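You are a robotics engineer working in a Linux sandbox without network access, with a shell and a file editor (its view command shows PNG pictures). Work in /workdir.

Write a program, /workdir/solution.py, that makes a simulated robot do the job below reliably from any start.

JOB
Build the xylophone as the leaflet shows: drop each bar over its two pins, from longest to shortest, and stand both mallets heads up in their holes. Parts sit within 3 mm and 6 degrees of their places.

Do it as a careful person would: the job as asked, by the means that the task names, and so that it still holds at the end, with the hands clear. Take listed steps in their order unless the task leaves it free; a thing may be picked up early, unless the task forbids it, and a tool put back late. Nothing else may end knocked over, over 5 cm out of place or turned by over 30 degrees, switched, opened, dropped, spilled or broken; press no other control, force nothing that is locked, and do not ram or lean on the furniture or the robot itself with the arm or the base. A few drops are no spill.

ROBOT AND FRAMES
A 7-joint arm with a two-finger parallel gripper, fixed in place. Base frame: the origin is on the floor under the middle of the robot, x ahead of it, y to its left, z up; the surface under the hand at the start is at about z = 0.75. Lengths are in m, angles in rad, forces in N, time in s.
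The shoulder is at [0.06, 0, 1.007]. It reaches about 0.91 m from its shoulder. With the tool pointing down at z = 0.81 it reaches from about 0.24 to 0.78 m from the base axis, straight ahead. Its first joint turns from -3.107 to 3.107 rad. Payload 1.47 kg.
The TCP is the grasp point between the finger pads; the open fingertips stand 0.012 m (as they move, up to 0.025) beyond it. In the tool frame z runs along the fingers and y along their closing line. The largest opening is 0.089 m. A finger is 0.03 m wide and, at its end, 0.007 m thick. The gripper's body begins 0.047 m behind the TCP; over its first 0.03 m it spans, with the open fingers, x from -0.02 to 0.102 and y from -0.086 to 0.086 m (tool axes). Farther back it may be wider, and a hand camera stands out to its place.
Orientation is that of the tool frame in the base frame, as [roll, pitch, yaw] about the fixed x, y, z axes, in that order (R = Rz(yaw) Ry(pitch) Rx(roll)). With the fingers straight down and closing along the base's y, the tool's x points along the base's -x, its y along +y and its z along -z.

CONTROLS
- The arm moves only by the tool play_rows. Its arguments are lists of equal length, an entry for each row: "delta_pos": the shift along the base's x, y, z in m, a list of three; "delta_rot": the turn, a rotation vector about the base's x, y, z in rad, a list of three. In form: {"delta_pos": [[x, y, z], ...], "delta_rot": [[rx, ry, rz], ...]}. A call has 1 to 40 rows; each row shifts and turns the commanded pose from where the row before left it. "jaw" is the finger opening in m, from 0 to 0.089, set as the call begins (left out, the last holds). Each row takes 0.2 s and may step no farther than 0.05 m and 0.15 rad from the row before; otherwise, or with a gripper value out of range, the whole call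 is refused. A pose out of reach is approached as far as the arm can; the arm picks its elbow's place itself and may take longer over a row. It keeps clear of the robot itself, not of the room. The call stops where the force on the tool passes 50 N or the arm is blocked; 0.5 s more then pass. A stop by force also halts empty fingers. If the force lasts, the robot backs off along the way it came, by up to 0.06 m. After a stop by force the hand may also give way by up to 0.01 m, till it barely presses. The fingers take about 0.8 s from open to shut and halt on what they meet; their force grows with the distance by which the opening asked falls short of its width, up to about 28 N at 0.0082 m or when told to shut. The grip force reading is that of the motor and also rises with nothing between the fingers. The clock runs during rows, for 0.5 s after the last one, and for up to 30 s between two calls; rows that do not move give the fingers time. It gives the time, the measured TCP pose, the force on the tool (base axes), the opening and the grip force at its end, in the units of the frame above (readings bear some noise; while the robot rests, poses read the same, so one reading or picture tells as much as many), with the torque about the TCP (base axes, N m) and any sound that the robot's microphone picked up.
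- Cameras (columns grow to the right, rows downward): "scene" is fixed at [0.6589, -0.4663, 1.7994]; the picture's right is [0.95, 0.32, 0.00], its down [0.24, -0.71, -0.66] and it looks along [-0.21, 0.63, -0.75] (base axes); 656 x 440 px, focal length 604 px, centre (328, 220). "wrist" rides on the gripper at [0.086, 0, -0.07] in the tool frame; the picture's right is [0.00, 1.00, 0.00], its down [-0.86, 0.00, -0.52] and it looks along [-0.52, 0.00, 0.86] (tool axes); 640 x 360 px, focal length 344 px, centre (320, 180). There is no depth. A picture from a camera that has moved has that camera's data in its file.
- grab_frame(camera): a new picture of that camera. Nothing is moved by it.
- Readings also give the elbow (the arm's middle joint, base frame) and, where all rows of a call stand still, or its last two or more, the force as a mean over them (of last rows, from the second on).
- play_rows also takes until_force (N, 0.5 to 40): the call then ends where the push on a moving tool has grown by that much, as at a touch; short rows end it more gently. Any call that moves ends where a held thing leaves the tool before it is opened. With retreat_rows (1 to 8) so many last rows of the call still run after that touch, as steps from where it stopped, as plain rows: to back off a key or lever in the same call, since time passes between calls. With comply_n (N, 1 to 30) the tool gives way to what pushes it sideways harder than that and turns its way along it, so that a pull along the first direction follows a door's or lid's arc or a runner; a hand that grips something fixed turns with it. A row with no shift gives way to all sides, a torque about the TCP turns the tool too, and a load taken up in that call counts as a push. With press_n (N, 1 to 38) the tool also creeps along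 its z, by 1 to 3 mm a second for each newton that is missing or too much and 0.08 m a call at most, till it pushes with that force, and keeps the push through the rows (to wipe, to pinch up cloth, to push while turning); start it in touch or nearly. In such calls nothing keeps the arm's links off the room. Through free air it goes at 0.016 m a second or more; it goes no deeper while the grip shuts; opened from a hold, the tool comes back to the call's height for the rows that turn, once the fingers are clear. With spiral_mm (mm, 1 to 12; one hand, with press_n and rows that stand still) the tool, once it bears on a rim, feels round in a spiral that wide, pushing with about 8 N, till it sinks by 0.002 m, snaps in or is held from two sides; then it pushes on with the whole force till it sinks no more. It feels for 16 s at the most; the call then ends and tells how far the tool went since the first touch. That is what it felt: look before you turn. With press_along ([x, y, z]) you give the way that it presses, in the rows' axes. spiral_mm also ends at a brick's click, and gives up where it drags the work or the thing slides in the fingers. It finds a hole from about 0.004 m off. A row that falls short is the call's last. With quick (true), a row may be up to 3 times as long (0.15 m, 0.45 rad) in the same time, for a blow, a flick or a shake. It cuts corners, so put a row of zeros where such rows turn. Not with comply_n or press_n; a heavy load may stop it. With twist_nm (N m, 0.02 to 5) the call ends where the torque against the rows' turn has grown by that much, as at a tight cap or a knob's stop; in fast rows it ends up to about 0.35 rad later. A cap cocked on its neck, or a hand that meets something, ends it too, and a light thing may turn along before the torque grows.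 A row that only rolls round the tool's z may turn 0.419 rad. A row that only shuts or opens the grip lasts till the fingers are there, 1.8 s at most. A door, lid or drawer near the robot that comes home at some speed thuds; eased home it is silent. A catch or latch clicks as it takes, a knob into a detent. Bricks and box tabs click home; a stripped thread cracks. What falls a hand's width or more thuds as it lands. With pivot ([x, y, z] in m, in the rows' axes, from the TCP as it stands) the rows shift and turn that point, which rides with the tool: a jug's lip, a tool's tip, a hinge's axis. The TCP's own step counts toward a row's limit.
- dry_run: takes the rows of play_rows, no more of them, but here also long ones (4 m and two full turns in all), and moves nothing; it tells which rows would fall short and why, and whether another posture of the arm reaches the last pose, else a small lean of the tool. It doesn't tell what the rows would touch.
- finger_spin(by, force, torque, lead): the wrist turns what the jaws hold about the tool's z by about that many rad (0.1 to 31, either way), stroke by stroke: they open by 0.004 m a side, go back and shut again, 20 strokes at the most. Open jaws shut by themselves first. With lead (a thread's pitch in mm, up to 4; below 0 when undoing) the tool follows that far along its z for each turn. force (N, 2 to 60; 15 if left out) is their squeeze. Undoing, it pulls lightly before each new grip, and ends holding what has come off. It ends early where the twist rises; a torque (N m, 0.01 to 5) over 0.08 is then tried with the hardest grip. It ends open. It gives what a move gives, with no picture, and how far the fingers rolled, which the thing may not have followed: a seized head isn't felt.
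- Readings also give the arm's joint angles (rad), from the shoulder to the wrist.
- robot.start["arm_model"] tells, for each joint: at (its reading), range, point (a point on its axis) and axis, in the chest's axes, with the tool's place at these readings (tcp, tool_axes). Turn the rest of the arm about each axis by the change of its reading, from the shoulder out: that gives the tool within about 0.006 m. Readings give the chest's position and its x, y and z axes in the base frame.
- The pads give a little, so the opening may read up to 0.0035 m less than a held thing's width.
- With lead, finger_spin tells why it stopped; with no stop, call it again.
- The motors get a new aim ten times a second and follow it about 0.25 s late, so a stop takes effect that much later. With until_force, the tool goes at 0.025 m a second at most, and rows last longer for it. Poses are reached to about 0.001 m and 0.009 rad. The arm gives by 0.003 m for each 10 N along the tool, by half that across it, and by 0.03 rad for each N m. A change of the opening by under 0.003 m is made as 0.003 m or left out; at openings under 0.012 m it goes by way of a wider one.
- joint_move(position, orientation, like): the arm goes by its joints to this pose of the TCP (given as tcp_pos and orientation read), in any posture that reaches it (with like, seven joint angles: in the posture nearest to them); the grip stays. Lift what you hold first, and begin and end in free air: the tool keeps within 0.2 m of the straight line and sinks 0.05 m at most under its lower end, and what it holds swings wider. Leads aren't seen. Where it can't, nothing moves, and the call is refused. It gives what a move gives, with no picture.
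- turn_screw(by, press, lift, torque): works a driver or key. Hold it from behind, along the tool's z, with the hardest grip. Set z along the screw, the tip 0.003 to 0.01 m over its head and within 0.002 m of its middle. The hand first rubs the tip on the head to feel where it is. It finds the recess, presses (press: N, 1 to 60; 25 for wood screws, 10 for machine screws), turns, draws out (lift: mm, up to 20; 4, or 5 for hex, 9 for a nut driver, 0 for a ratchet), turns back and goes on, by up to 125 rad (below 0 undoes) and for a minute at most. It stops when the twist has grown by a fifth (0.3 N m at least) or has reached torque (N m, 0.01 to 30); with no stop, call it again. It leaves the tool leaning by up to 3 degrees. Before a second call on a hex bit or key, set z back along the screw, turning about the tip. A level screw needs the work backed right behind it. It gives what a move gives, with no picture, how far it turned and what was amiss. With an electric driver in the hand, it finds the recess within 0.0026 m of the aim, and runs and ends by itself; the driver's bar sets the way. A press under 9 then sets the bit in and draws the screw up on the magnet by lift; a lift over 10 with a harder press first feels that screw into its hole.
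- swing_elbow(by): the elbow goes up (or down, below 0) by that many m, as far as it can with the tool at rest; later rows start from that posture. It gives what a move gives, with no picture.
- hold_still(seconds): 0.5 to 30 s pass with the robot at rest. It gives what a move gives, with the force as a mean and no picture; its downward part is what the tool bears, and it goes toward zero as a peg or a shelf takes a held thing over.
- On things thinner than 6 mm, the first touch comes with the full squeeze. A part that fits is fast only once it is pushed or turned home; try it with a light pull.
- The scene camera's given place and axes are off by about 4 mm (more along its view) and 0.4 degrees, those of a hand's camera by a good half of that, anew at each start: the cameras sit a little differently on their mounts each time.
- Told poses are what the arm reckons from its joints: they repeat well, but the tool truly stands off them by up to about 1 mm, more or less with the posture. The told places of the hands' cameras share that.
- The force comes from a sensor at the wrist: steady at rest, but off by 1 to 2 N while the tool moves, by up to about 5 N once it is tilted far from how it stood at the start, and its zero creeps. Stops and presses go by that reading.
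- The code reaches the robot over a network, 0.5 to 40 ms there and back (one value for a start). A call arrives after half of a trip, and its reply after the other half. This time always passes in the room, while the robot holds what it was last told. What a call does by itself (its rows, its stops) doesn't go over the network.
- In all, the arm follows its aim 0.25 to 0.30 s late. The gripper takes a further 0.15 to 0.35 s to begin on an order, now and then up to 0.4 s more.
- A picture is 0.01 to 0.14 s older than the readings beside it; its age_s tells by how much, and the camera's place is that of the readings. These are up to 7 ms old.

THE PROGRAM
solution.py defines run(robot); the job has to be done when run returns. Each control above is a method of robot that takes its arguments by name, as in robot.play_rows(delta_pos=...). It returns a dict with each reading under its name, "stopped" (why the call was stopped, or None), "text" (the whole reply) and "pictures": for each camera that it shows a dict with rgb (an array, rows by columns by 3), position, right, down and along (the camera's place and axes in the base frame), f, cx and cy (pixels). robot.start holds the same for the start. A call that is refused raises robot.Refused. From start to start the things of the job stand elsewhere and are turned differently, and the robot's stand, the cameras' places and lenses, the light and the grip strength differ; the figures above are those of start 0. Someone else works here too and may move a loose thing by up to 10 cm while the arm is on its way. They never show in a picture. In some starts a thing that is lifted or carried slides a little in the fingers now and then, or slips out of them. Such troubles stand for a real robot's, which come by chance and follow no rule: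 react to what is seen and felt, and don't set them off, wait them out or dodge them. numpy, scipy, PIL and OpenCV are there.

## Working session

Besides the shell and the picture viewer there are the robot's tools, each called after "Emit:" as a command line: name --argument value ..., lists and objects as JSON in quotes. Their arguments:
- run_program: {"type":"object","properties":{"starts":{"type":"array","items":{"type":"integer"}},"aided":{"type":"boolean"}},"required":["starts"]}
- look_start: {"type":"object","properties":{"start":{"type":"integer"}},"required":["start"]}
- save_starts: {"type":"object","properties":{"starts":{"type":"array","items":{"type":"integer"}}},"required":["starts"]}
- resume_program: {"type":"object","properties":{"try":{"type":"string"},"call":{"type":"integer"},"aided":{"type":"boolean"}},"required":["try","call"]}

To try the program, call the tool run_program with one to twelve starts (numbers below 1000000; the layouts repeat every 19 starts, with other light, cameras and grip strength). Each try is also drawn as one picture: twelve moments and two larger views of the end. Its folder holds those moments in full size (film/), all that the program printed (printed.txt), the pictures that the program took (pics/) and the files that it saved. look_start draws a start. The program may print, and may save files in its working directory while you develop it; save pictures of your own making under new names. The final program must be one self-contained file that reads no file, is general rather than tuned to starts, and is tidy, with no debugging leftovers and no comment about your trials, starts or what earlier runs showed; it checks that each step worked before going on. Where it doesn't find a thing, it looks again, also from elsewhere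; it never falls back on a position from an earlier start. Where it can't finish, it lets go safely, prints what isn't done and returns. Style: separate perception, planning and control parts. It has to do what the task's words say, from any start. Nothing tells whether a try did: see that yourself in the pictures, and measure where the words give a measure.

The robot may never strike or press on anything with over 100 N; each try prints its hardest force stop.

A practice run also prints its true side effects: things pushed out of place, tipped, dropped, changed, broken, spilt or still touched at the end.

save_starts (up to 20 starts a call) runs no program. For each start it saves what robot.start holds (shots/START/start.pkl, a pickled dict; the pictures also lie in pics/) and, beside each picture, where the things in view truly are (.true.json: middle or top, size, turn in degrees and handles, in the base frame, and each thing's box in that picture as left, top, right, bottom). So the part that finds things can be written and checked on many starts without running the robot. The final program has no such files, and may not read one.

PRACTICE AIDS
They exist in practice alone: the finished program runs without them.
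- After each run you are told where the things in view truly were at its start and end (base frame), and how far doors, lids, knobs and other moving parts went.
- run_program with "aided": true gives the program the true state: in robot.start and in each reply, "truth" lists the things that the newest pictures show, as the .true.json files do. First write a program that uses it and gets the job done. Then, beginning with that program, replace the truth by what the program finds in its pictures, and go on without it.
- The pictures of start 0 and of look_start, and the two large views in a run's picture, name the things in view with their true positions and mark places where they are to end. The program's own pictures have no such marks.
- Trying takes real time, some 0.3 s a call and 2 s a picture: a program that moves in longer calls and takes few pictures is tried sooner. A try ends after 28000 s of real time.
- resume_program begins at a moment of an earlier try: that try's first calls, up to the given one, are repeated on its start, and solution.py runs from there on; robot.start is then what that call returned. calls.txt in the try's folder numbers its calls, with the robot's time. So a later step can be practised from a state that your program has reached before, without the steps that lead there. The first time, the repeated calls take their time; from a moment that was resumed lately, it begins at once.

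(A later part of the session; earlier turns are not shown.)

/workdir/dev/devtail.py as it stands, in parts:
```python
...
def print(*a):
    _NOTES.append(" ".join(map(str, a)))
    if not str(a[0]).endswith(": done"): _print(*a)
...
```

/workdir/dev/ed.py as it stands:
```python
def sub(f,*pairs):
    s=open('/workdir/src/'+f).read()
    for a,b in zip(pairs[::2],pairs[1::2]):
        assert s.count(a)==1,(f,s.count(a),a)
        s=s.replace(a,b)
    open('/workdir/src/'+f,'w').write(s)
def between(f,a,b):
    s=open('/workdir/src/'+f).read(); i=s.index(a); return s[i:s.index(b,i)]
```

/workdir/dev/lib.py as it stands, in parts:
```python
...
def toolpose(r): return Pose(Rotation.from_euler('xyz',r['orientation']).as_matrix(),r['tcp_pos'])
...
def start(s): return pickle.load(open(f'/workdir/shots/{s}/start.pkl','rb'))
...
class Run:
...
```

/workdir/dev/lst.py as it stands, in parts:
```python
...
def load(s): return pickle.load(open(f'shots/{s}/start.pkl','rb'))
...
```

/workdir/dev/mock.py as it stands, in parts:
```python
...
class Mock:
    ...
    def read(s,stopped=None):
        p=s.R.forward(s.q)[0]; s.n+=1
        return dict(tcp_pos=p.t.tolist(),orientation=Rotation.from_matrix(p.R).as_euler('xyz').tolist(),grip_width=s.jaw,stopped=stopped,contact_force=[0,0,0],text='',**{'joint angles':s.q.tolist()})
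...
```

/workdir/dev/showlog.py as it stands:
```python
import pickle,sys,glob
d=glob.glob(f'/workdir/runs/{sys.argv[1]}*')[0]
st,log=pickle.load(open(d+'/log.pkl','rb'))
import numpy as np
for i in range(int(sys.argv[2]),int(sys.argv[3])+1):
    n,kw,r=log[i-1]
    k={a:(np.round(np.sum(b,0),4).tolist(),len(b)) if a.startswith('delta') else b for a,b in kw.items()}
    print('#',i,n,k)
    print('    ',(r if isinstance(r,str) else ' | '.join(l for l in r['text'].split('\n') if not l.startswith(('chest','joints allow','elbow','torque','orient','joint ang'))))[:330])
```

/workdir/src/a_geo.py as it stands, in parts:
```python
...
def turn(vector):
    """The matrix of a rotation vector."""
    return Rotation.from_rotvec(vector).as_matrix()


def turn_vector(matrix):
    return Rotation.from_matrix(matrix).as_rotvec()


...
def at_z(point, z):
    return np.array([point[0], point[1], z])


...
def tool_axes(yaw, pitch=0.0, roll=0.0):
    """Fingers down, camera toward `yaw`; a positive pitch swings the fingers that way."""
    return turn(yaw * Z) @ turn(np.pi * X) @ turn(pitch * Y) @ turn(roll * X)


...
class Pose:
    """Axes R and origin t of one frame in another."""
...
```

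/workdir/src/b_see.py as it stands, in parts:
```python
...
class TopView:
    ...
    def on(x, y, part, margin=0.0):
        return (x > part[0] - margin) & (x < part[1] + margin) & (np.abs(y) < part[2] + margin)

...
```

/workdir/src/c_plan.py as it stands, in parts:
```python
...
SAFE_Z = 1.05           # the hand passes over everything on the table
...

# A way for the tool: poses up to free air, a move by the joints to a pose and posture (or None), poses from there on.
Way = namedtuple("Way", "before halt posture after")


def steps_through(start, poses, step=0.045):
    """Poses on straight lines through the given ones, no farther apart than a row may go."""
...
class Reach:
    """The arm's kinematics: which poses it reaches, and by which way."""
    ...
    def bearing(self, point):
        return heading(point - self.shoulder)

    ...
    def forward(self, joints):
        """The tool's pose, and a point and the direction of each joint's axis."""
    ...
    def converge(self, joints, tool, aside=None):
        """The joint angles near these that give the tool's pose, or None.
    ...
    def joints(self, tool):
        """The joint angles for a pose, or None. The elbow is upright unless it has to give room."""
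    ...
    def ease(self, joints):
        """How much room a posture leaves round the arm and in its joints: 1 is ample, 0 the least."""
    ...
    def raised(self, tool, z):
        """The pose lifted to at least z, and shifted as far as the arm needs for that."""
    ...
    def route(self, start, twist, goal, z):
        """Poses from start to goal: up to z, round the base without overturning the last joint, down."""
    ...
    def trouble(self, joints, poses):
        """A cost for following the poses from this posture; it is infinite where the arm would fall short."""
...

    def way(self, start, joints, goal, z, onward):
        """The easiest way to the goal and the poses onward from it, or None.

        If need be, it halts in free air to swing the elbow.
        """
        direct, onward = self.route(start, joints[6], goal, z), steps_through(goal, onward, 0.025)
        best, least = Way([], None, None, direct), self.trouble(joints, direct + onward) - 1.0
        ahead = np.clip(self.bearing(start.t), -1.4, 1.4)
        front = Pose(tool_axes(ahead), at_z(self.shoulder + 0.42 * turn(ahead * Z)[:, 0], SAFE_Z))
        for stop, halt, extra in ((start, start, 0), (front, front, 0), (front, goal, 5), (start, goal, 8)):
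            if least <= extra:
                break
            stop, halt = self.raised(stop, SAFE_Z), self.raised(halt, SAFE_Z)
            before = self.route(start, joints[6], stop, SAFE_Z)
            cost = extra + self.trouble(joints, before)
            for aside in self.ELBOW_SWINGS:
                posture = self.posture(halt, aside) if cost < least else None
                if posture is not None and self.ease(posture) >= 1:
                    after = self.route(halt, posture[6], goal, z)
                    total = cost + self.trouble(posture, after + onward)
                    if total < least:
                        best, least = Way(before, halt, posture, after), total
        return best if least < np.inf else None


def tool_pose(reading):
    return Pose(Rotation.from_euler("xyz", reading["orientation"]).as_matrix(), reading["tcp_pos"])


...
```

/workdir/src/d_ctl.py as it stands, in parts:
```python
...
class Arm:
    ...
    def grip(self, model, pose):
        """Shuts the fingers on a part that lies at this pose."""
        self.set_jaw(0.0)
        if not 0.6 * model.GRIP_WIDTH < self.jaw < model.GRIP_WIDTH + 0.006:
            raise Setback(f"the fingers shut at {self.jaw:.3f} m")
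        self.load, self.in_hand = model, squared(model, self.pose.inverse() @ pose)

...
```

```bash
cd /workdir; cat src/b_see.py | sed -n 290,570p
```

```text
    top = TopView(view, LYING_Z, 0.004, centre, radius)
    slack = 14 if hue_gap(bar.hue, 35) < 15 else bar.hue_slack      # orange and yellow are close to wood
    like = top.masked(ramp(hue_gap(hue_and_saturation(top.image)[0], bar.hue), slack, slack / 3)
                      * ramp(np.ptp(top.image, axis=-1), 15, 90))

    def within(x, y, margin):
        return (np.abs(x) < bar.length / 2 + margin) & (np.abs(y) < bar.WIDTH / 2 + margin)

    terms = [(like, lambda x, y: within(x, y, -0.002), 1.0),
             (like, lambda x, y: within(x, y, 0.03) & ~within(x, y, 0.012), -1.5)]
    return [pose for score, pose in top.match(terms, 0.115, 24, 0.07, 3, full_circle=False) if score > 0.12]


def find_holes(view, centre, radius):
    """Small spots that differ from a plain surround: their places and that surround's colours."""
    top = TopView(view, centre[2], 0.001, centre, radius)
    smooth = cv2.GaussianBlur(top.image, None, 1.2)
    ring = np.array([np.roll(smooth, (round(7 * np.sin(a)), round(7 * np.cos(a))), (0, 1))
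                     for a in np.arange(8) * np.pi / 4])
    surround = ring.mean(0)
    contrast = np.linalg.norm(smooth - surround, axis=-1)
    unevenness = np.linalg.norm(ring - surround, axis=-1).max(0)
    score = top.masked((contrast - unevenness - 8) / (np.linalg.norm(surround, axis=-1) + 40) - 0.05)
    holes = []
    for column, row in top.peaks(score * (hue_and_saturation(surround)[1] > 0.06), 0.008, 40):
        rows, columns = np.mgrid[row - 5:row + 6, column - 5:column + 6].clip(0, len(score) - 1)
        weight = np.linalg.norm(smooth[rows, columns] - surround[row, column], axis=-1)
        weight = ramp(weight / weight.max(), 0.35, 0.6)
        middle = np.average(columns, weights=weight), np.average(rows, weights=weight)
        holes.append((top.point(middle), surround[row, column]))
    return holes


def hole_pairs(view, holes, bar):
    """The pairs of holes that may be this bar's, the likeliest first."""
    mine = [point for point, colour in holes if hue_gap(hue_and_saturation(colour)[0], bar.hue) < bar.hue_slack]
    pairs = []
    for first, second in itertools.combinations(mine, 2):
        stretch = np.linalg.norm(second - first) / (2 * bar.node)
        if not 0.75 < stretch < 1.45:
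            continue
        line = first + np.r_[-0.22, np.linspace(0.15, 0.85, 9), 1.22][:, None] * (second - first)
        line = line[view.shows(line)]
        hue = hue_and_saturation(view.colours(view.project(line)))[0] if len(line) > 5 else np.full(1, np.nan)
        gaps = np.sort(hue_gap(hue, bar.hue)) / bar.hue_slack
        if gaps[-3:][0] < 1:
            pairs.append((2 * gaps.mean() + abs(stretch - 1) / 0.15, np.array([first, second])))
    return [pair for _, pair in sorted(pairs, key=lambda scored: scored[0])[:3]]


def pose_from_holes(pair):
    return Pose(axes_along(pair[1] - pair[0]), pair.mean(0))


def fit_bar(bar, guess, views):
    """The bar's pose and how well it fits; of the guess, only the line of the holes counts."""
    rolled = [guess.nudged(np.r_[0, 0, 0, roll, 0, 0]) for roll in np.radians(np.arange(-54, 55, 6))]
    rolled.sort(key=lambda pose: -support(bar, pose, views, 1.6)["all"])
    fits = [fit_pose(bar, pose, views, LOOSE, (3, 3, 2, 2)) for pose in [guess] + rolled[:2]]
    return max(((pose, support(bar, pose, views)["all"]) for pose in fits), key=lambda fit: fit[1])


def bars_from_two_views(views, centre, bars):
    """The poses of those of the bars that both views show."""
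    holes = [find_holes(view, centre, 0.22) for view in views]
    poses = {bar: bar_from_two_views(bar, views, holes) for bar in bars}
    return {bar: pose for bar, pose in poses.items() if pose is not None}


def bar_from_two_views(bar, views, holes):
    """The bar's pose, or None unless both views show it at the same place and in its true size."""
    best, best_support = None, 0.55
    for first, second in itertools.product(*(hole_pairs(v, h, bar) for v, h in zip(views, holes))):
        if (first[1] - first[0]) @ (second[1] - second[0]) < 0:
            second = second[::-1]
        points, misses = zip(*(triangulate(views, seen) for seen in zip(first, second)))
        if max(misses) < 0.0015 and abs(np.linalg.norm(points[1] - points[0]) - 2 * bar.node) < 0.002:
            pose, share = fit_bar(bar, pose_from_holes(np.array(points)), views)
            if share > best_support and pose.tilt < 0.95:
                best, best_support = pose, share
    return best


# ---- mallets ----

ROUND = (0.01, 0.01, 0.01, 1e-4, 0.3, 0.3)


def mallet_guesses(view, centre, radius, cell):
    """Poses of pale sticks with a dark ball at one end, the best first."""
    top = TopView(view, centre[2], cell, centre, radius)
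    light = top.lightness()
    hue, saturation = hue_and_saturation(top.image)
    wood = top.masked((hue_gap(hue, 42) < 22) * ramp(saturation, 0.08, 0.2) * ramp(saturation, 0.75, 0.6)
                      * ramp(top.image[..., 0], 70, 120))
    black = top.masked(ramp(top.image.max(-1), 150, 60) * ramp(warmth(top.image), 0.09, 0.03))
    middle = MALLET.LENGTH / 2

    def beside(x, y, side, near, far):
        return (x < middle - 0.004) & (x > middle - MALLET.SHAFT) & (side * y >= near) & (side * y < far)

    def head(x, y):
        return np.hypot(x - middle - MALLET.HEAD[0], y) < 0.009

    def shaft(x, y):
        return beside(x, y, 1, -0.0035, 0.0035)

    def past_tip(x, y):
        return (np.abs(x - middle - 0.009) < 0.005) & (np.abs(y) < 0.004)

    terms = [(light, shaft, 1.6), (light, head, -0.4), (light, past_tip, -0.2),
             (wood, shaft, 0.6), (wood, head, -0.3), (black, head, 0.6), (black, shaft, -0.6)]
    for side in (-1, 1):
        flank = lambda x, y, side=side: beside(x, y, side, 0.008, 0.016)
        terms += [(light, flank, -0.5), (wood, flank, -0.2)]
    return [pose.nudged(np.r_[middle, 0, 0, 0, 0, 0])
            for score, pose in top.match(terms, 0.105, 120, 0.025, 6) if score > 0.9]


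def mallet_fits(pose, views):
    """Whether the views show a mallet's outline there, with a head much darker than the shaft."""
    shares = support(MALLET, pose, views, 1.3)
    head = pose.place(MALLET.HEAD) + 0.005 * np.array([X, -X, Y, -Y, Z])
    shaft = pose.place(np.linspace(-0.01 * X, -0.13 * X, 9))
    dark, pale = (np.median([view.colours(view.project(points)).sum(-1) for view in views]) for points in (head, shaft))
    return shares.get("shaft", 0) > 0.6 and shares.get("head", 0) > 0.42 and shares.get("tip", 0) > 0.3 and dark < 0.48 * pale


def mallets_in(view, centre, radius):
    """The mallets that a wrist view shows at about the centre's height."""
    fits = [fit_pose(MALLET, guess, [view], (0.01, 0.01, 0.003, 1e-4, 0.04, 0.3), (7, 5, 4, 3, 2, 2))
            for guess in mallet_guesses(view, centre, radius, 0.002)]
    return [pose for pose in fits if mallet_fits(pose, [view])]


def mallet_from_two_views(views, centre):
    """A lying mallet's pose, or None unless both views show it at the same place."""
    for pair in itertools.product(*(mallets_in(view, centre, 0.2) for view in views)):
        (tip, head), misses = zip(*(triangulate(views, [pose.place(point) for pose in pair])
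                                    for point in (0 * X, MALLET.HEAD)))
        if max(misses) < 0.003 and abs(np.linalg.norm(tip - head) + MALLET.HEAD[0]) < 0.008:
            pose = fit_pose(MALLET, Pose(axes_along(tip - head), tip), views, ROUND, (4, 3, 2, 2))
            if mallet_fits(pose, views) and abs(pose.R[2, 0]) < 0.8:
                return pose
    return None


def leads(view, model, centre):
    """The places at which one view seems to show a loose part, the likeliest first."""
    if model is MALLET:
        return [pose.place(MALLET.MIDDLE) for pose in mallets_in(view, centre, 0.3)]
    return [pair.mean(0) for pair in hole_pairs(view, find_holes(view, centre, 0.3), model)]


# ---- what the hand holds, and what lies near where it is expected ----

def search_pose(model, expected, views, steps, spread):
    """Fits from the best few of the poses that the steps lead to; gives the pose and its support."""
    starts = sorted((expected.nudged(step) for step in steps), key=lambda pose: -merit(model, pose, views, 2.0))
    fits = [fit_pose(model, pose, views, spread, (6, 4, 3, 2, 2)) for pose in starts[:6]]
    best = max(fits, key=lambda pose: merit(model, pose, views, 0.8))
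    return best, support(model, best, views)


def pad_slides(pivot, along, across, tilts):
    """The steps by which a thing may have slid and swung between the pads."""
    for x, z, pitch in itertools.product(along, across, tilts):
        yield np.r_[np.array([x, 0, z]) + pivot - turn(pitch * Y) @ pivot, 0, pitch, 0]


def held_bar(bar, expected, view, tool):
    """The pose of the bar between the fingers, or None."""
    def sure(shares):
        return shares.get("hole", 0) > 0.55 and shares.get("side", 0) > 0.55

    spread = (0.004, 0.002, 0.002, 0.01, 0.06, 0.03)
    pose = fit_pose(bar, expected, [view], spread, (8, 6, 4, 3, 2, 2))
    if sure(support(bar, pose, [view])):
        return pose
    steps = pad_slides(expected.local(tool.place(0.02 * Z)), np.arange(-0.024, 0.025, 0.002),
                       (-0.005, -0.0025, 0, 0.0025), np.arange(-0.36, 0.37, 0.06))
    pose, shares = search_pose(bar, expected, [view], steps, spread)
    return pose if sure(shares) else None


def held_mallet(expected, view, tool):
    """The pose of the mallet between the fingers, or None."""
    def sure(shares):
        return shares.get("tip", 0) > 0.5 and shares.get("shaft", 0) > 0.5

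    pose = fit_pose(MALLET, expected, [view], (0.002, 0.002, 0.001, 1e-4, 0.012, 0.02), (5, 4, 3, 2, 2))
    if sure(support(MALLET, pose, [view])):
        return pose
    steps = pad_slides(expected.local(tool.place(0.012 * Z)), np.arange(-0.02, 0.021, 0.0015),
                       (0,), np.arange(-0.4, 0.41, 0.05))
    pose, shares = search_pose(MALLET, expected, [view], steps, (0.005, 0.002, 0.005, 1e-4, 0.06, 0.02))
    return pose if sure(shares) else None


def held_part(view, model, expected, tool):
    return held_mallet(expected, view, tool) if model is MALLET else held_bar(model, expected, view, tool)


def still_there(view, model, pose):
    """The pose of a loose part as a near view shows it, or None if it has gone from there."""
    now = fit_pose(model, pose, [view], (0.002, 0.002, 0.0005, 0.01, 0.01, 0.02), (5, 4, 3, 2))
    note("pre", pose.offset(now), support(model, now, [view]))
    return now if support(model, now, [view])["all"] > 0.5 else None


def with_tip_at_height(mallet, view, z, tool):
    """The held mallet's pose once a touch has told the height of its tip."""
    eye = view.camera.t
    tip = eye + (mallet.t - eye) * (z - eye[2]) / (mallet.t[2] - eye[2])
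    pinched = mallet.place(mallet.local(tool.t) * X)
    return Pose(axes_along(tip - pinched, mallet.R[:, 2]), tip)


def socket_centre(view, expected):
    """The middle of a socket's rim, which lies near the expected point and at its height."""
    pose = fit_pose(SOCKET, Pose(t=expected), [view], (0.004, 0.004) + (1e-5,) * 4, (8, 5, 3, 2, 2))
    note("socket", pose.t - expected, support(SOCKET, pose, [view]))
    return pose.t if support(SOCKET, pose, [view]).get("socket", 0) > 0.5 else expected


def lean_of(views, stand):
    """How far the head of a standing mallet is off upright, as a vector."""
    pose = fit_pose(MALLET, stand, views, (0.0005, 0.0007, 0.0007, 1e-4, 0.05, 0.05), (14, 10, 6, 3, 2, 2))
    note("lean", stand.offset(pose), support(MALLET, pose, views))
    return (pose.place(MALLET.HEAD) - stand.place(MALLET.HEAD)) * (1, 1, 0)


def is_at(model, pose, place):
    """Whether a measured pose is that of a part in its place; a single view tells heights roughly."""
    shift = pose.place(model.MIDDLE) - place.place(model.MIDDLE)
    cosine = pose.R[:, 0] @ place.R[:, 0]
    if model is MALLET:
        return cosine > np.cos(0.1) and np.linalg.norm(shift) < 0.008
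    return abs(cosine) > np.cos(0.06) and pose.tilt < 0.08 and np.all(np.abs(shift) < (0.0035, 0.0035, 0.0045))


def shows_in_place(view, model, place):
    """Whether the view shows a bar on its seat, or a mallet in its socket."""
    if model is MALLET:
        pose = fit_pose(model, place, [view], (0.004, 0.001, 0.001, 1e-4, 0.03, 0.03), (12, 8, 5, 3, 2, 2))
        shares = support(model, pose, [view], 1.3)
        seen = shares.get("shaft", 0) > 0.68 and shares.get("head", 0) > 0.5
    else:
        pose = fit_pose(model, place, [view], (0.003, 0.003, 0.002, 0.02, 0.05, 0.05), (5, 4, 3, 2, 2))
        shares = support(model, pose, [view])
        seen = shares.get("side", 0) > 0.65 and shares.get("end", 1) > 0.45
    note("in place", model.name, place.offset(pose), shares)
    return seen and is_at(model, pose, place)


def bare_places(view, centre):
    """Level poses on bare table with room for a part and the fingers, the nearest first."""
    top = TopView(view, TABLE_Z, 0.004, centre, 0.35)
    image, light = cv2.GaussianBlur(top.image, None, 0.8), top.lightness()
    tint = image / (image.sum(-1, keepdims=True) + 1)
    grey = top.valid & (hue_and_saturation(image)[1] < 0.25) & (image.max(-1) > 50)
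    if not grey.any():
        return []
    busy = top.masked((cv2.morphologyEx(light, cv2.MORPH_GRADIENT, np.ones((3, 3))) > 0.22)
                      | (np.abs(tint - np.median(tint[grey], axis=0)).sum(-1) > 0.07)
                      | (np.abs(light - np.median(light[grey])) > 0.4), 1.0)
    points = top.point(np.stack(np.indices(busy.shape)[::-1], -1))
    nearness = top.masked(1 - np.linalg.norm(points[..., :2] - centre[:2], axis=-1))
    terms = [(nearness, lambda x, y: np.hypot(x, y) < 0.01, 1.0),
             (busy, lambda x, y: (np.abs(x) < 0.1) & (np.abs(y) < 0.04), -8.0)]
    return [pose for score, pose in top.match(terms, 0.11, 12, 0.04, 6, full_circle=False) if score > 0.55]
```

```bash
cd /workdir; python3 - <<'EOF'
exec(open('/workdir/dev/lib.py').read())
r=Run('014_start11')
R=Reach(r.start)
for i in (33,34,111,112,180,181,51,129):
    n,kw,rep=r.log[i-1]
    if n!='play_rows': print(i,n); continue
    prev=next(x[2] for x in r.log[i-2::-1] if isinstance(x[2],dict) and 'tcp_pos' in x[2])
    goal=np.array(prev['tcp_pos'])+np.sum(kw['delta_pos'],0)
    print(i,len(kw['delta_pos']),'miss',np.array(rep['tcp_pos'])-goal, np.round(prev['joint angles'],2), np.round(rep['joint angles'],2))
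    Rr=toolpose(prev).R
    for d in kw['delta_rot']: Rr=turn(np.array(d))@Rr
    print('   rot miss',turn_vector(toolpose(rep).R@Rr.T)); print(rep['text'][-300:])
EOF
```

```text
33 14 miss [0.0001 0.0014 0.0037] [ 0.87  0.56  0.64  1.64 -0.44  0.72  0.19] [ 1.25  1.02  0.46  0.92 -0.39  1.25  0.81]
   rot miss [ 0.0007 -0.0042 -0.002 ]
width: 0.0399
grasp_force: 0.1
joint angles: [1.251, 1.016, 0.461, 0.923, -0.387, 1.255, 0.808]
elbow: [0.124, 0.267, 1.1209]
joints allow a turn about the tool's z of: [2.443, -4.014]
chest position: [0.0, -0.0001, 1.007]
chest axes: [[1.0, 0.0001, 0.0], [-0.0001, 1.0, 0.0002], [0.0, -0.0002, 1.0]]
34 1 miss [ 0.001  -0.0011 -0.0038] [ 1.25  1.02  0.46  0.92 -0.39  1.25  0.81] [ 1.24  1.01  0.46  0.94 -0.39  1.24  0.81]
   rot miss [ 0.0026  0.0057 -0.001 ]
4, 0.01]
grip_width: 0.0449
grasp_force: 0.1
joint angles: [1.244, 1.014, 0.463, 0.941, -0.386, 1.241, 0.806]
elbow: [0.1261, 0.2668, 1.122]
joints allow a turn about the tool's z of: [2.443, -4.014]
chest position: [0.0, 0.0001, 1.007]
chest axes: [[1.0, 0.0, 0.0], [0.0, 1.0, 0.0], [0.0, 0.0, 1.0]]
111 16 miss [-0.0005  0.0011  0.0042] [ 1.19  0.79  0.51  1.22 -0.43  0.87  0.14] [ 1.54  0.98  0.28  1.04 -0.68  0.96  1.21]
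   rot miss [ 0.0026 -0.0035 -0.0013]
-0.03]
grip_width: 0.0403
grasp_force: 0.1
joint angles: [1.541, 0.976, 0.283, 1.045, -0.684, 0.956, 1.206]
elbow: [0.0529, 0.271, 1.13]
joints allow a turn about the tool's z of: [2.094, -4.363]
chest position: [0.0, 0.0, 1.007]
chest axes: [[1.0, 0.0, 0.0], [0.0, 1.0, 0.0002], [0.0, -0.0002, 1.0]]
112 1 miss [ 0.0021 -0.0015 -0.0044] [ 1.54  0.98  0.28  1.04 -0.68  0.96  1.21] [ 1.54  0.97  0.28  1.06 -0.69  0.95  1.21]
   rot miss [-0.0048  0.0007 -0.0002]
.06, 0.0]
grip_width: 0.0452
grasp_force: 0.3
joint angles: [1.538, 0.974, 0.281, 1.056, -0.686, 0.949, 1.208]
elbow: [0.0551, 0.2712, 1.13]
joints allow a turn about the tool's z of: [2.094, -4.363]
chest position: [0.0, 0.0001, 1.007]
chest axes: [[1.0, 0.0, 0.0], [0.0, 1.0, 0.0], [0.0, 0.0, 1.0]]
180 12 miss [0.0001 0.0014 0.0029] [ 1.12  0.32  0.24  1.9  -0.08  0.59 -0.03] [ 1.32  0.73  0.16  1.37 -0.09  1.03  0.68]
   rot miss [ 0.0095 -0.0016  0.0064]
.01]
grip_width: 0.0396
grasp_force: 0.1
joint angles: [1.316, 0.728, 0.155, 1.37, -0.087, 1.031, 0.684]
elbow: [0.1112, 0.2281, 1.1911]
joints allow a turn about the tool's z of: [2.618, -4.014]
chest position: [0.0, 0.0, 1.007]
chest axes: [[1.0, 0.0, 0.0], [0.0, 1.0, 0.0002], [0.0, -0.0002, 1.0]]
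181 1 miss [ 0.0009 -0.0024 -0.003 ] [ 1.32  0.73  0.16  1.37 -0.09  1.03  0.68] [ 1.31  0.73  0.16  1.37 -0.09  1.03  0.68]
   rot miss [-0.0085  0.0014  0.001 ]
, -0.01]
grip_width: 0.0449
grasp_force: 0.0
joint angles: [1.314, 0.73, 0.155, 1.374, -0.087, 1.035, 0.682]
elbow: [0.1119, 0.2279, 1.1912]
joints allow a turn about the tool's z of: [2.618, -4.014]
chest position: [0.0, 0.0001, 1.007]
chest axes: [[1.0, 0.0, 0.0], [0.0, 1.0, 0.0], [0.0, 0.0, 1.0]]
51 15 miss [-0.0013  0.0006  0.0006] [ 0.9   0.55  0.6   1.64 -0.41  0.71  0.17] [ 1.25  1.    0.44  0.97 -0.35  1.22  0.79]
   rot miss [-0.0023  0.0037 -0.0023]
06, 0.0]
grip_width: 0.0396
grasp_force: 0.0
joint angles: [1.246, 0.995, 0.436, 0.967, -0.347, 1.222, 0.792]
elbow: [0.125, 0.2649, 1.1269]
joints allow a turn about the tool's z of: [2.443, -4.014]
chest position: [0.0, 0.0001, 1.007]
chest axes: [[1.0, 0.0, 0.0], [0.0, 1.0, 0.0], [0.0, 0.0, 1.0]]
129 16 miss [ 0.0013 -0.0001 -0.0002] [ 1.25  0.77  0.4   1.22 -0.32  0.86  0.08] [ 1.58  0.96  0.2   1.08 -0.6   0.91  1.18]
   rot miss [ 0.002   0.0001 -0.0033]
1, -0.03]
grip_width: 0.0396
grasp_force: 0.0
joint angles: [1.578, 0.956, 0.195, 1.075, -0.602, 0.909, 1.18]
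elbow: [0.048, 0.2689, 1.1339]
joints allow a turn about the tool's z of: [2.094, -4.363]
chest position: [0.0, 0.0001, 1.007]
chest axes: [[1.0, 0.0, 0.0], [0.0, 1.0, 0.0], [0.0, 0.0, 1.0]]
```

```bash
cd /workdir; sed -n 132,175p runs/014_start12/notes.txt | cut -c1-170; python3 dev/showlog.py 014_start12 357 368;  python3 - <<'EOF'
exec(open('/workdir/dev/lib.py').read())
r=Run('014_start12')
ims=[cv2.imread(r.files[p-1]) for p in (95,96,97,99)]
ims=[cv2.resize(i,(960,540),interpolation=cv2.INTER_CUBIC) for i in ims]
cv2.imwrite('/tmp/m.png',np.vstack([np.hstack(ims[:2]),np.hstack(ims[2:])]))
EOF
```

```text
   #312/p82 in place mallet mm[-0.7, 0.5, 0.1] deg[0.0, -0.8, -0.2] all=0.93 head=0.81 shaft=0.96
mallet 2: done
   #329/p89 elbow [1.03, -0.007, 0.267, 1.894, 0.005, 0.906, -0.005] [-0.1483, 0.4947, 1.7016, 1.8597, -0.6441, 1.0548, 0.4262]
   #336/p91 measure mallet [-0.0154, 0.5233, 0.7742] 1.0500 [-0.0765 0.5822 0.7758 yaw 136.9 pitch 0.4 roll 0.0]
   #342/p93 measure mallet [-0.0145, 0.5241, 0.7752] 0.9700 [-0.0768 0.5824 0.7757 yaw 136.9 pitch 0.2 roll 0.0]
   #342/p93 grasp mallet [-0.0768 0.5824 0.7757 yaw 136.9 pitch 0.2 roll 0.0] [136.9079, 46.0335, -0.0] 0.0260 [-0.0121, 0.5219, 0.7885]
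   #343/p93 elbow [-0.206, 0.583, 2.037, 2.107, -0.656, 1.019, 0.368] [1.5959, -0.2066, 0.0, 2.1383, 0.0546, 0.8629, -0.1451]
   #347/p94 pre mm[0.5, 0.8, 0.1] deg[-0.0, 0.1, -0.0] all=1.00 shaft=1.00 tip=1.00
   #350/p94 gripped 0.0101 mm[-0.0, -0.0, -0.0] deg[0.2, 0.0, -0.0]
   #351/p94 place [-116.6204, -44.0711, 0.0217]
   #356/p95 held mm[2.2, -0.1, 0.2] deg[-0.0, -0.1, 0.1] all=0.93 shaft=0.92 tip=1.00
   #356/p95 track mm[-0.4, 0.2, -0.4] deg[-0.0, 0.0, -0.0] all=1.00 block=1.00 pin=1.00 socket=1.00
   #358/p95 probe [-0.0003, 0.0, -0.0022]
   #360/p96 at the touch mm[0.3, -0.4, 0.0] deg[-0.0, -0.0, -0.0]
   #360/p96 by the touch mm[-2.2, -0.3, 3.9] deg[-0.0, -2.6, -0.0]
   #360/p96 socket [0.0003, 0.0002, 0.0] all=0.67 socket=1.00
   #363/p96 lowered [-0.0006, -0.0002, -0.0002] [-1.8, 1.5, -1.1]
   #367/p97 track mm[-0.0, 0.1, 0.3] deg[0.0, -0.0, -0.0] all=1.00 block=1.00 pin=1.00 socket=1.00
   #368/p97 in place mallet mm[2.4, 0.4, 1.1] deg[0.0, 0.7, 0.1] all=0.41 head=0.27 shaft=0.46
mallet 1: it doesn't stand in its hole
   #371/p98 frame [0.7421, 0.75, 0.3254, 0.2176, 0.3402, 0.2417, 0.2131]
   #374/p99 track mm[0.0, -0.5, -0.0] deg[0.0, -0.0, 0.1] all=0.86 block=0.98 felt=0.87 pin=0.73 socket=0.92
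   #374/p99 in place mallet mm[-2.3, -0.4, 0.2] deg[0.0, 0.8, -2.1] all=0.97 head=0.92 shaft=0.99
mallet 1: done
   #377/p100 frame [0.9258, 0.917, 0.2576, 0.1898, 0.3303, 0.2877, 0.2035]
   #380/p101 track mm[0.3, -0.3, 0.0] deg[0.0, -0.0, 0.1] all=0.88 block=1.00 felt=0.93 pin=0.77 socket=1.00
   #380/p101 in place red bar mm[0.0, 0.0, 0.0] deg[0.0, 0.0, 0.0] all=0.00
   #380/p101 in place orange bar mm[1.0, 0.4, 0.5] deg[0.0, -0.4, -0.4] all=0.97 end=1.00 hole=0.93 side=1.00
   #380/p101 in place yellow bar mm[0.3, 0.2, 1.0] deg[0.1, 0.3, -0.3] all=0.95 end=1.00 hole=1.00 side=0.92
   #380/p101 in place green bar mm[0.6, 0.9, 0.5] deg[-0.3, 0.3, -1.1] all=0.94 end=1.00 hole=0.80 side=0.99
   #380/p101 in place teal bar mm[-0.3, 0.5, 0.6] deg[-0.4, 0.4, -0.1] all=0.97 end=1.00 hole=0.90 side=1.00
   #380/p101 in place blue bar mm[0.1, 0.2, -0.1] deg[-0.5, 0.8, -0.5] all=1.00 end=1.00 hole=1.00 side=1.00
   #380/p101 in place purple bar mm[0.6, 0.3, -0.4] deg[-0.6, 0.2, -0.7] all=1.00 end=1.00 hole=1.00 side=1.00
   #380/p101 in place pink bar mm[-0.6, 0.2, 0.4] deg[-0.4, -0.3, -0.1] all=0.99 end=1.00 hole=0.97 side=1.00
   #380/p101 in place mallet mm[0.2, 0.4, -0.1] deg[-0.0, 0.1, -0.3] all=0.97 head=1.00 shaft=0.96
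   #380/p101 in place mallet mm[-2.2, -0.2, 0.1] deg[0.0, 0.7, -2.1] all=0.92 head=0.92 shaft=0.92
   #383/p102 track mm[-0.3, 0.2, -0.3] deg[-0.0, 0.0, -0.0] all=0.86 block=1.00 felt=0.88 pin=0.77 plate=0.79 socket=1.00
   #383/p102 in place red bar mm[1.0, 0.2, 0.3] deg[0.5, -0.2, -0.2] all=0.99 end=1.00 hole=0.97 side=1.00
looking it over: done
   #389/p104 track mm[-0.3, -0.1, -0.0] deg[-0.0, -0.0, -0.1] all=0.84 block=1.00 felt=0.70 pin=0.69 plate=0.91
   #389/p104 track mm[-0.6, -0.7, 0.3] deg[0.0, 0.0, 0.0] all=0.86 block=1.00 felt=0.67 pin=0.69
   #389/p104 lean mm[0.1, 0.3, -0.2] deg[0.0, 0.3, -0.3] all=0.63 head=0.90 shaft=0.54
   #389/p104 lean mm[-0.0, -0.1, 0.3] deg[0.0, 2.3, -2.1] all=0.82 head=0.94 shaft=0.78
   #401/p106 track mm[0.7, 0.6, -0.1] deg[-0.0, -0.0, -0.0] all=0.86 block=1.00 felt=0.79 pin=0.69 plate=0.94
# 357 play_rows {'delta_pos': ([-0.0123, 0.0066, -0.0013], 4), 'delta_rot': ([0.0022, 0.0018, 0.0001], 4), 'until_force': 3.0}
     time_s: 546.6 | tcp_pos: [0.4159, 0.2688, 0.8971] | contact_force: [-1.8, 1.7, -1.4] | grip_width: 0.0101 | grasp_force: 21.0
# 358 play_rows {'delta_pos': ([0.0002, -0.0, -0.019], 20), 'delta_rot': ([0.0009, 0.0003, 0.0005], 20), 'until_force': 3.0}
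     time_s: 550.0 | tcp_pos: [0.4166, 0.2686, 0.8856] | contact_force: [-1.9, 1.4, -1.0] | grip_width: 0.0101 | grasp_force: 20.4 | stopped in row 14: the force on the tool changed by as much as was asked; the commanded pose now lies on the row's line, as far along as the tool got
# 359 hold_still {'seconds': 0.5}
     time_s: 551.0 | tcp_pos: [0.4166, 0.2687, 0.8856] | contact_force: [-1.9, 1.3, -1.3] | mean force: [-1.91, 1.3, -1.06] | grip_width: 0.0101 | grasp_force: 21.1
# 360 grab_frame {'camera': 'wrist'}
     taken
# 361 play_rows {'delta_pos': ([0.0134, -0.0063, 0.0035], 4), 'delta_rot': ([0.0444, -0.0174, 0.0035], 4)}
     time_s: 552.5 | tcp_pos: [0.4307, 0.2619, 0.8889] | contact_force: [-2.1, 1.8, -1.5] | grip_width: 0.0101 | grasp_force: 20.7
# 362 play_rows {'delta_pos': ([-0.0001, 0.0001, -0.034], 23), 'delta_rot': ([-0.0001, -0.0004, 0.0002], 23), 'until_force': 8}
     time_s: 557.6 | tcp_pos: [0.4297, 0.2621, 0.8545] | contact_force: [-2.3, 1.4, -1.4] | grip_width: 0.0101 | grasp_force: 20.4
# 363 play_rows {'delta_pos': ([0.0, 0.0, -0.0099], 10), 'delta_rot': ([-0.0001, -0.0004, 0.0002], 10), 'until_force': 4}
     time_s: 559.6 | tcp_pos: [0.4294, 0.2621, 0.8489] | contact_force: [-1.8, 1.5, -1.1] | grip_width: 0.0101 | grasp_force: 20.8 | stopped in row 8: the force on the tool changed by as much as was asked; the commanded pose now lies on the row's line, as far along as the tool got
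# 364 play_rows {'delta_pos': ([0, 0, 0], 1), 'delta_rot': ([0, 0, 0], 1), 'jaw': 0.030100000000000002}
     time_s: 560.8 | tcp_pos: [0.4293, 0.2621, 0.8489] | contact_force: [-1.7, 1.8, -1.2] | mean force: [-1.8, 1.64, -1.12] | grip_width: 0.03 | grasp_force: 0.1
# 365 play_rows {'delta_pos': ([-0.0227, -0.0456, 0.048], 5), 'delta_rot': ([0.0, 0.0, 0.0], 5)}
     time_s: 562.4 | tcp_pos: [0.407, 0.2167, 0.8975] | contact_force: [-1.8, 1.7, -1.3] | grip_width: 0.03 | grasp_force: 0.1
# 366 hold_still {'seconds': 0.5}
     time_s: 563.4 | tcp_pos: [0.4073, 0.2169, 0.8975] | contact_force: [-1.9, 1.8, -1.2] | mean force: [-1.92, 1.83, -1.23] | grip_width: 0.03 | grasp_force: 0.0
# 367 grab_frame {'camera': 'wrist'}
     taken
# 368 play_rows {'delta_pos': ([0.0, 0.0, 0.153], 4), 'delta_rot': ([0.0, 0.0, 0.0], 4)}
     time_s: 565.0 | tcp_pos: [0.407, 0.2164, 1.0505] | contact_force: [-2.2, 1.9, -1.2] | grip_width: 0.03 | grasp_force: 0.0
```

View /tmp/m.png

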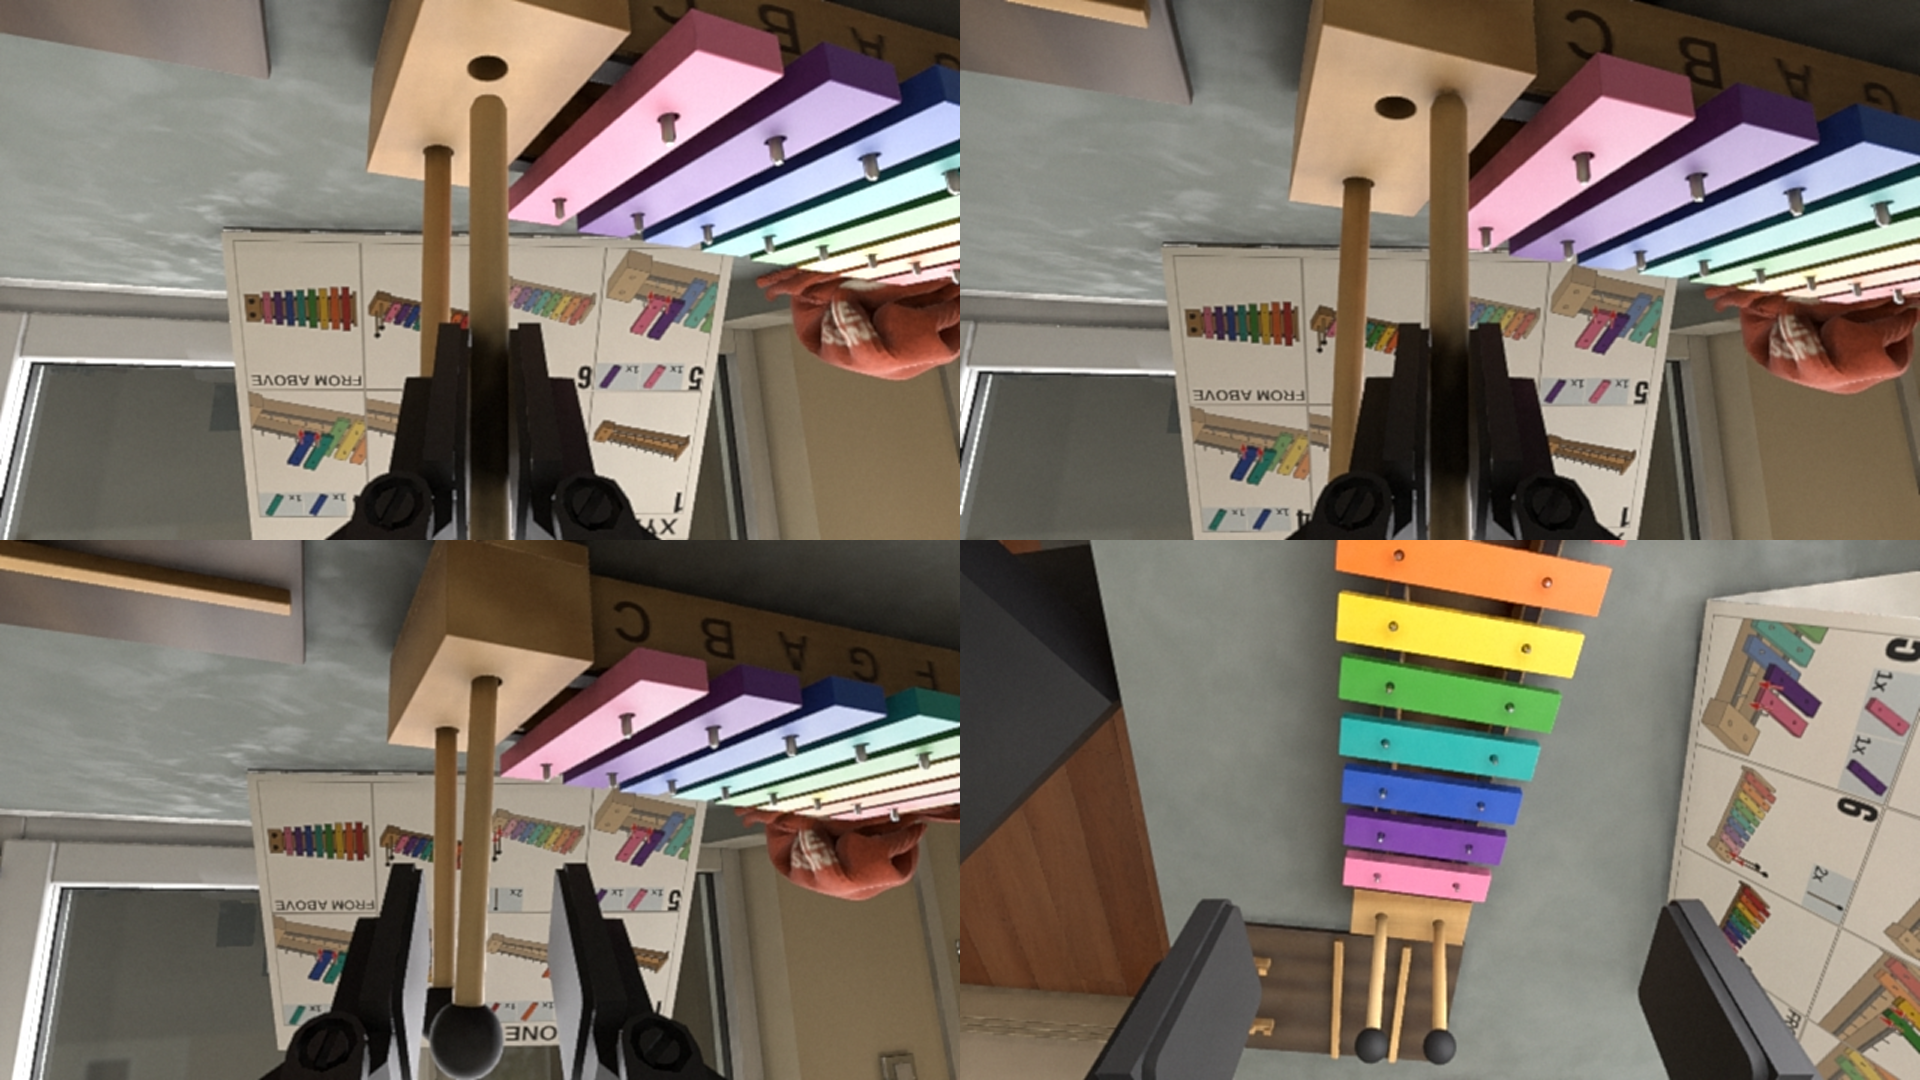

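```bash
cd /workdir; cp -r src old/src_v4
python3 - <<'EOF'
exec(open('/workdir/dev/ed.py').read())
# ---- planning ----
sub('c_plan.py',
'''# A way for the tool: poses up to free air, a move by the joints to a pose and posture (or None), poses from there on.
Way = namedtuple("Way", "before halt posture after")
''','''# A way for the tool: poses up to free air, (pose, posture) stops for moves by the joints, poses from there on.
Way = namedtuple("Way", "kind before halts after")
''',
between('c_plan.py','    def way(self','def tool_pose'),
'''    def way(self, start, joints, goal, z, onward, barred):
        """The easiest way to the goal and the poses onward from it that isn't of a barred kind, or None.

        If need be, it halts in free air to swing the elbow.
        """
        direct, onward = self.route(start, joints[6], goal, z), steps_through(goal, onward, 0.025)
        best, least = Way(None, [], [], direct), self.trouble(joints, direct + onward) - 1.0
        ahead = np.clip(self.bearing(start.t), -1.4, 1.4)
        front = Pose(tool_axes(ahead), at_z(self.shoulder + 0.42 * turn(ahead * Z)[:, 0], SAFE_Z))
        for detour, (stop, halt, extra) in enumerate(((start, start, 0), (front, front, 1), (front, goal, 6), (start, goal, 8))):
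            if least <= extra:
                break
            stop, halt = self.raised(stop, SAFE_Z), self.raised(halt, SAFE_Z)
            before = self.route(start, joints[6], stop, SAFE_Z)
            cost = extra + self.trouble(joints, before)
            for aside in self.ELBOW_SWINGS:
                posture = self.posture(halt, aside) if cost < least and (detour, aside) not in barred else None
                if posture is not None and self.ease(posture) >= 1:
                    after = self.route(halt, posture[6], goal, z)
                    total = cost + self.trouble(posture, after + onward)
                    if total < least:
                        best, least = Way((detour, aside), before, (halt, posture), after), total
        return best if least < np.inf else None

    def swing(self, joints, tool, posture):
        """(Pose, posture) stops on the way to a posture, so close together that the tool stays calm."""
        middle = (joints + posture) / 2
        halfway = Pose(self.forward(middle)[0].R, tool.t)
        if np.abs(posture - joints).max() > 0.8 and np.linalg.norm(self.forward(joints)[0].t - tool.t) < 0.02:
            if abs(posture[6] - joints[6]) < np.pi:
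                halfway = tool
            middle = self.converge(middle, halfway)
            if middle is not None and self.ease(middle) > 0:
                return self.swing(joints, halfway, middle) + self.swing(middle, tool, posture)
        return [(tool, posture)]


''')
sub('c_plan.py','"kind before halts after"','"kind before halt after"','(pose, posture) stops for moves by the joints','the pose and posture of a move by the joints, if any','Way(None, [], [], direct)','Way(None, [], None, direct)')
EOF
cat > dev/t_swing.py <<'EOF'
exec(open('/workdir/dev/lib.py').read())
for d in sorted(glob.glob('/workdir/runs/014*')):
    st,log=pickle.load(open(d+'/log.pkl','rb'))
    last=st; R=Reach(st)
    for i,(n,kw,r) in enumerate(log):
        if n=='joint_move':
            j0=np.array(last['joint angles']); like=np.array(kw['like']); tool=Pose(Rotation.from_euler('xyz',kw['orientation']).as_matrix(),kw['position'])
            if np.abs(j0-like).max()>.8:
                sw=R.swing(j0,tool,like); qs=[j0]+[q for _,q in sw]
                dev=lambda a,b:max(np.linalg.norm(R.forward(a+s*(b-a))[0].t-tool.t) for s in np.linspace(0,1,9))
                print(os.path.basename(d),i+1,isinstance(r,dict),len(sw),'dev whole %.3f'%dev(j0,like),'parts',np.round([dev(a,b) for a,b in zip(qs,qs[1:])],3), 'ease',np.round([R.ease(q) for q in qs],1))
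        if isinstance(r,dict) and 'tcp_pos' in r: last=r
EOF
python3 dev/t_swing.py
```

```text
014_start12 330 True 3 dev whole 0.085 parts [0.    0.    0.037] ease [1. 1. 1. 1.]
014_start12 344 True 4 dev whole 0.154 parts [0.005 0.103 0.007 0.003] ease [1. 1. 1. 1. 1.]
014_start13 167 True 2 dev whole 0.026 parts [0.009 0.004] ease [1. 1. 1.]
014_start13 241 True 2 dev whole 0.030 parts [0.009 0.006] ease [1. 1. 1.]Traceback (most recent call last):
  File "/workdir/dev/t_swing.py", line 9, in <module>
    sw=R.swing(j0,tool,like); qs=[j0]+[q for _,q in sw]
  File "sol", line 1118, in swing
  File "sol", line 1118, in swing
  File "sol", line 1118, in swing
  [Previous line repeated 990 more times]
  File "sol", line 1116, in swing
  File "sol", line 967, in converge
  File "sol", line 31, in turn_vector
  File "scipy/spatial/transform/_rotation.pyx", line 1151, in scipy.spatial.transform._rotation.Rotation.from_matrix
    if not (np.all(np.isfinite(atol)) and np.all(np.isfinite(rtol))):
            ~~~~~~^^^^^^^^^^^^^^^^^^^
    return _wrapreduction_any_all(a, np.logical_and, 'all', axis, out,
                                  keepdims=keepdims, where=where)
    return reduction(axis=axis, out=out, **passkwargs)
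RecursionError: maximum recursion depth exceeded
```

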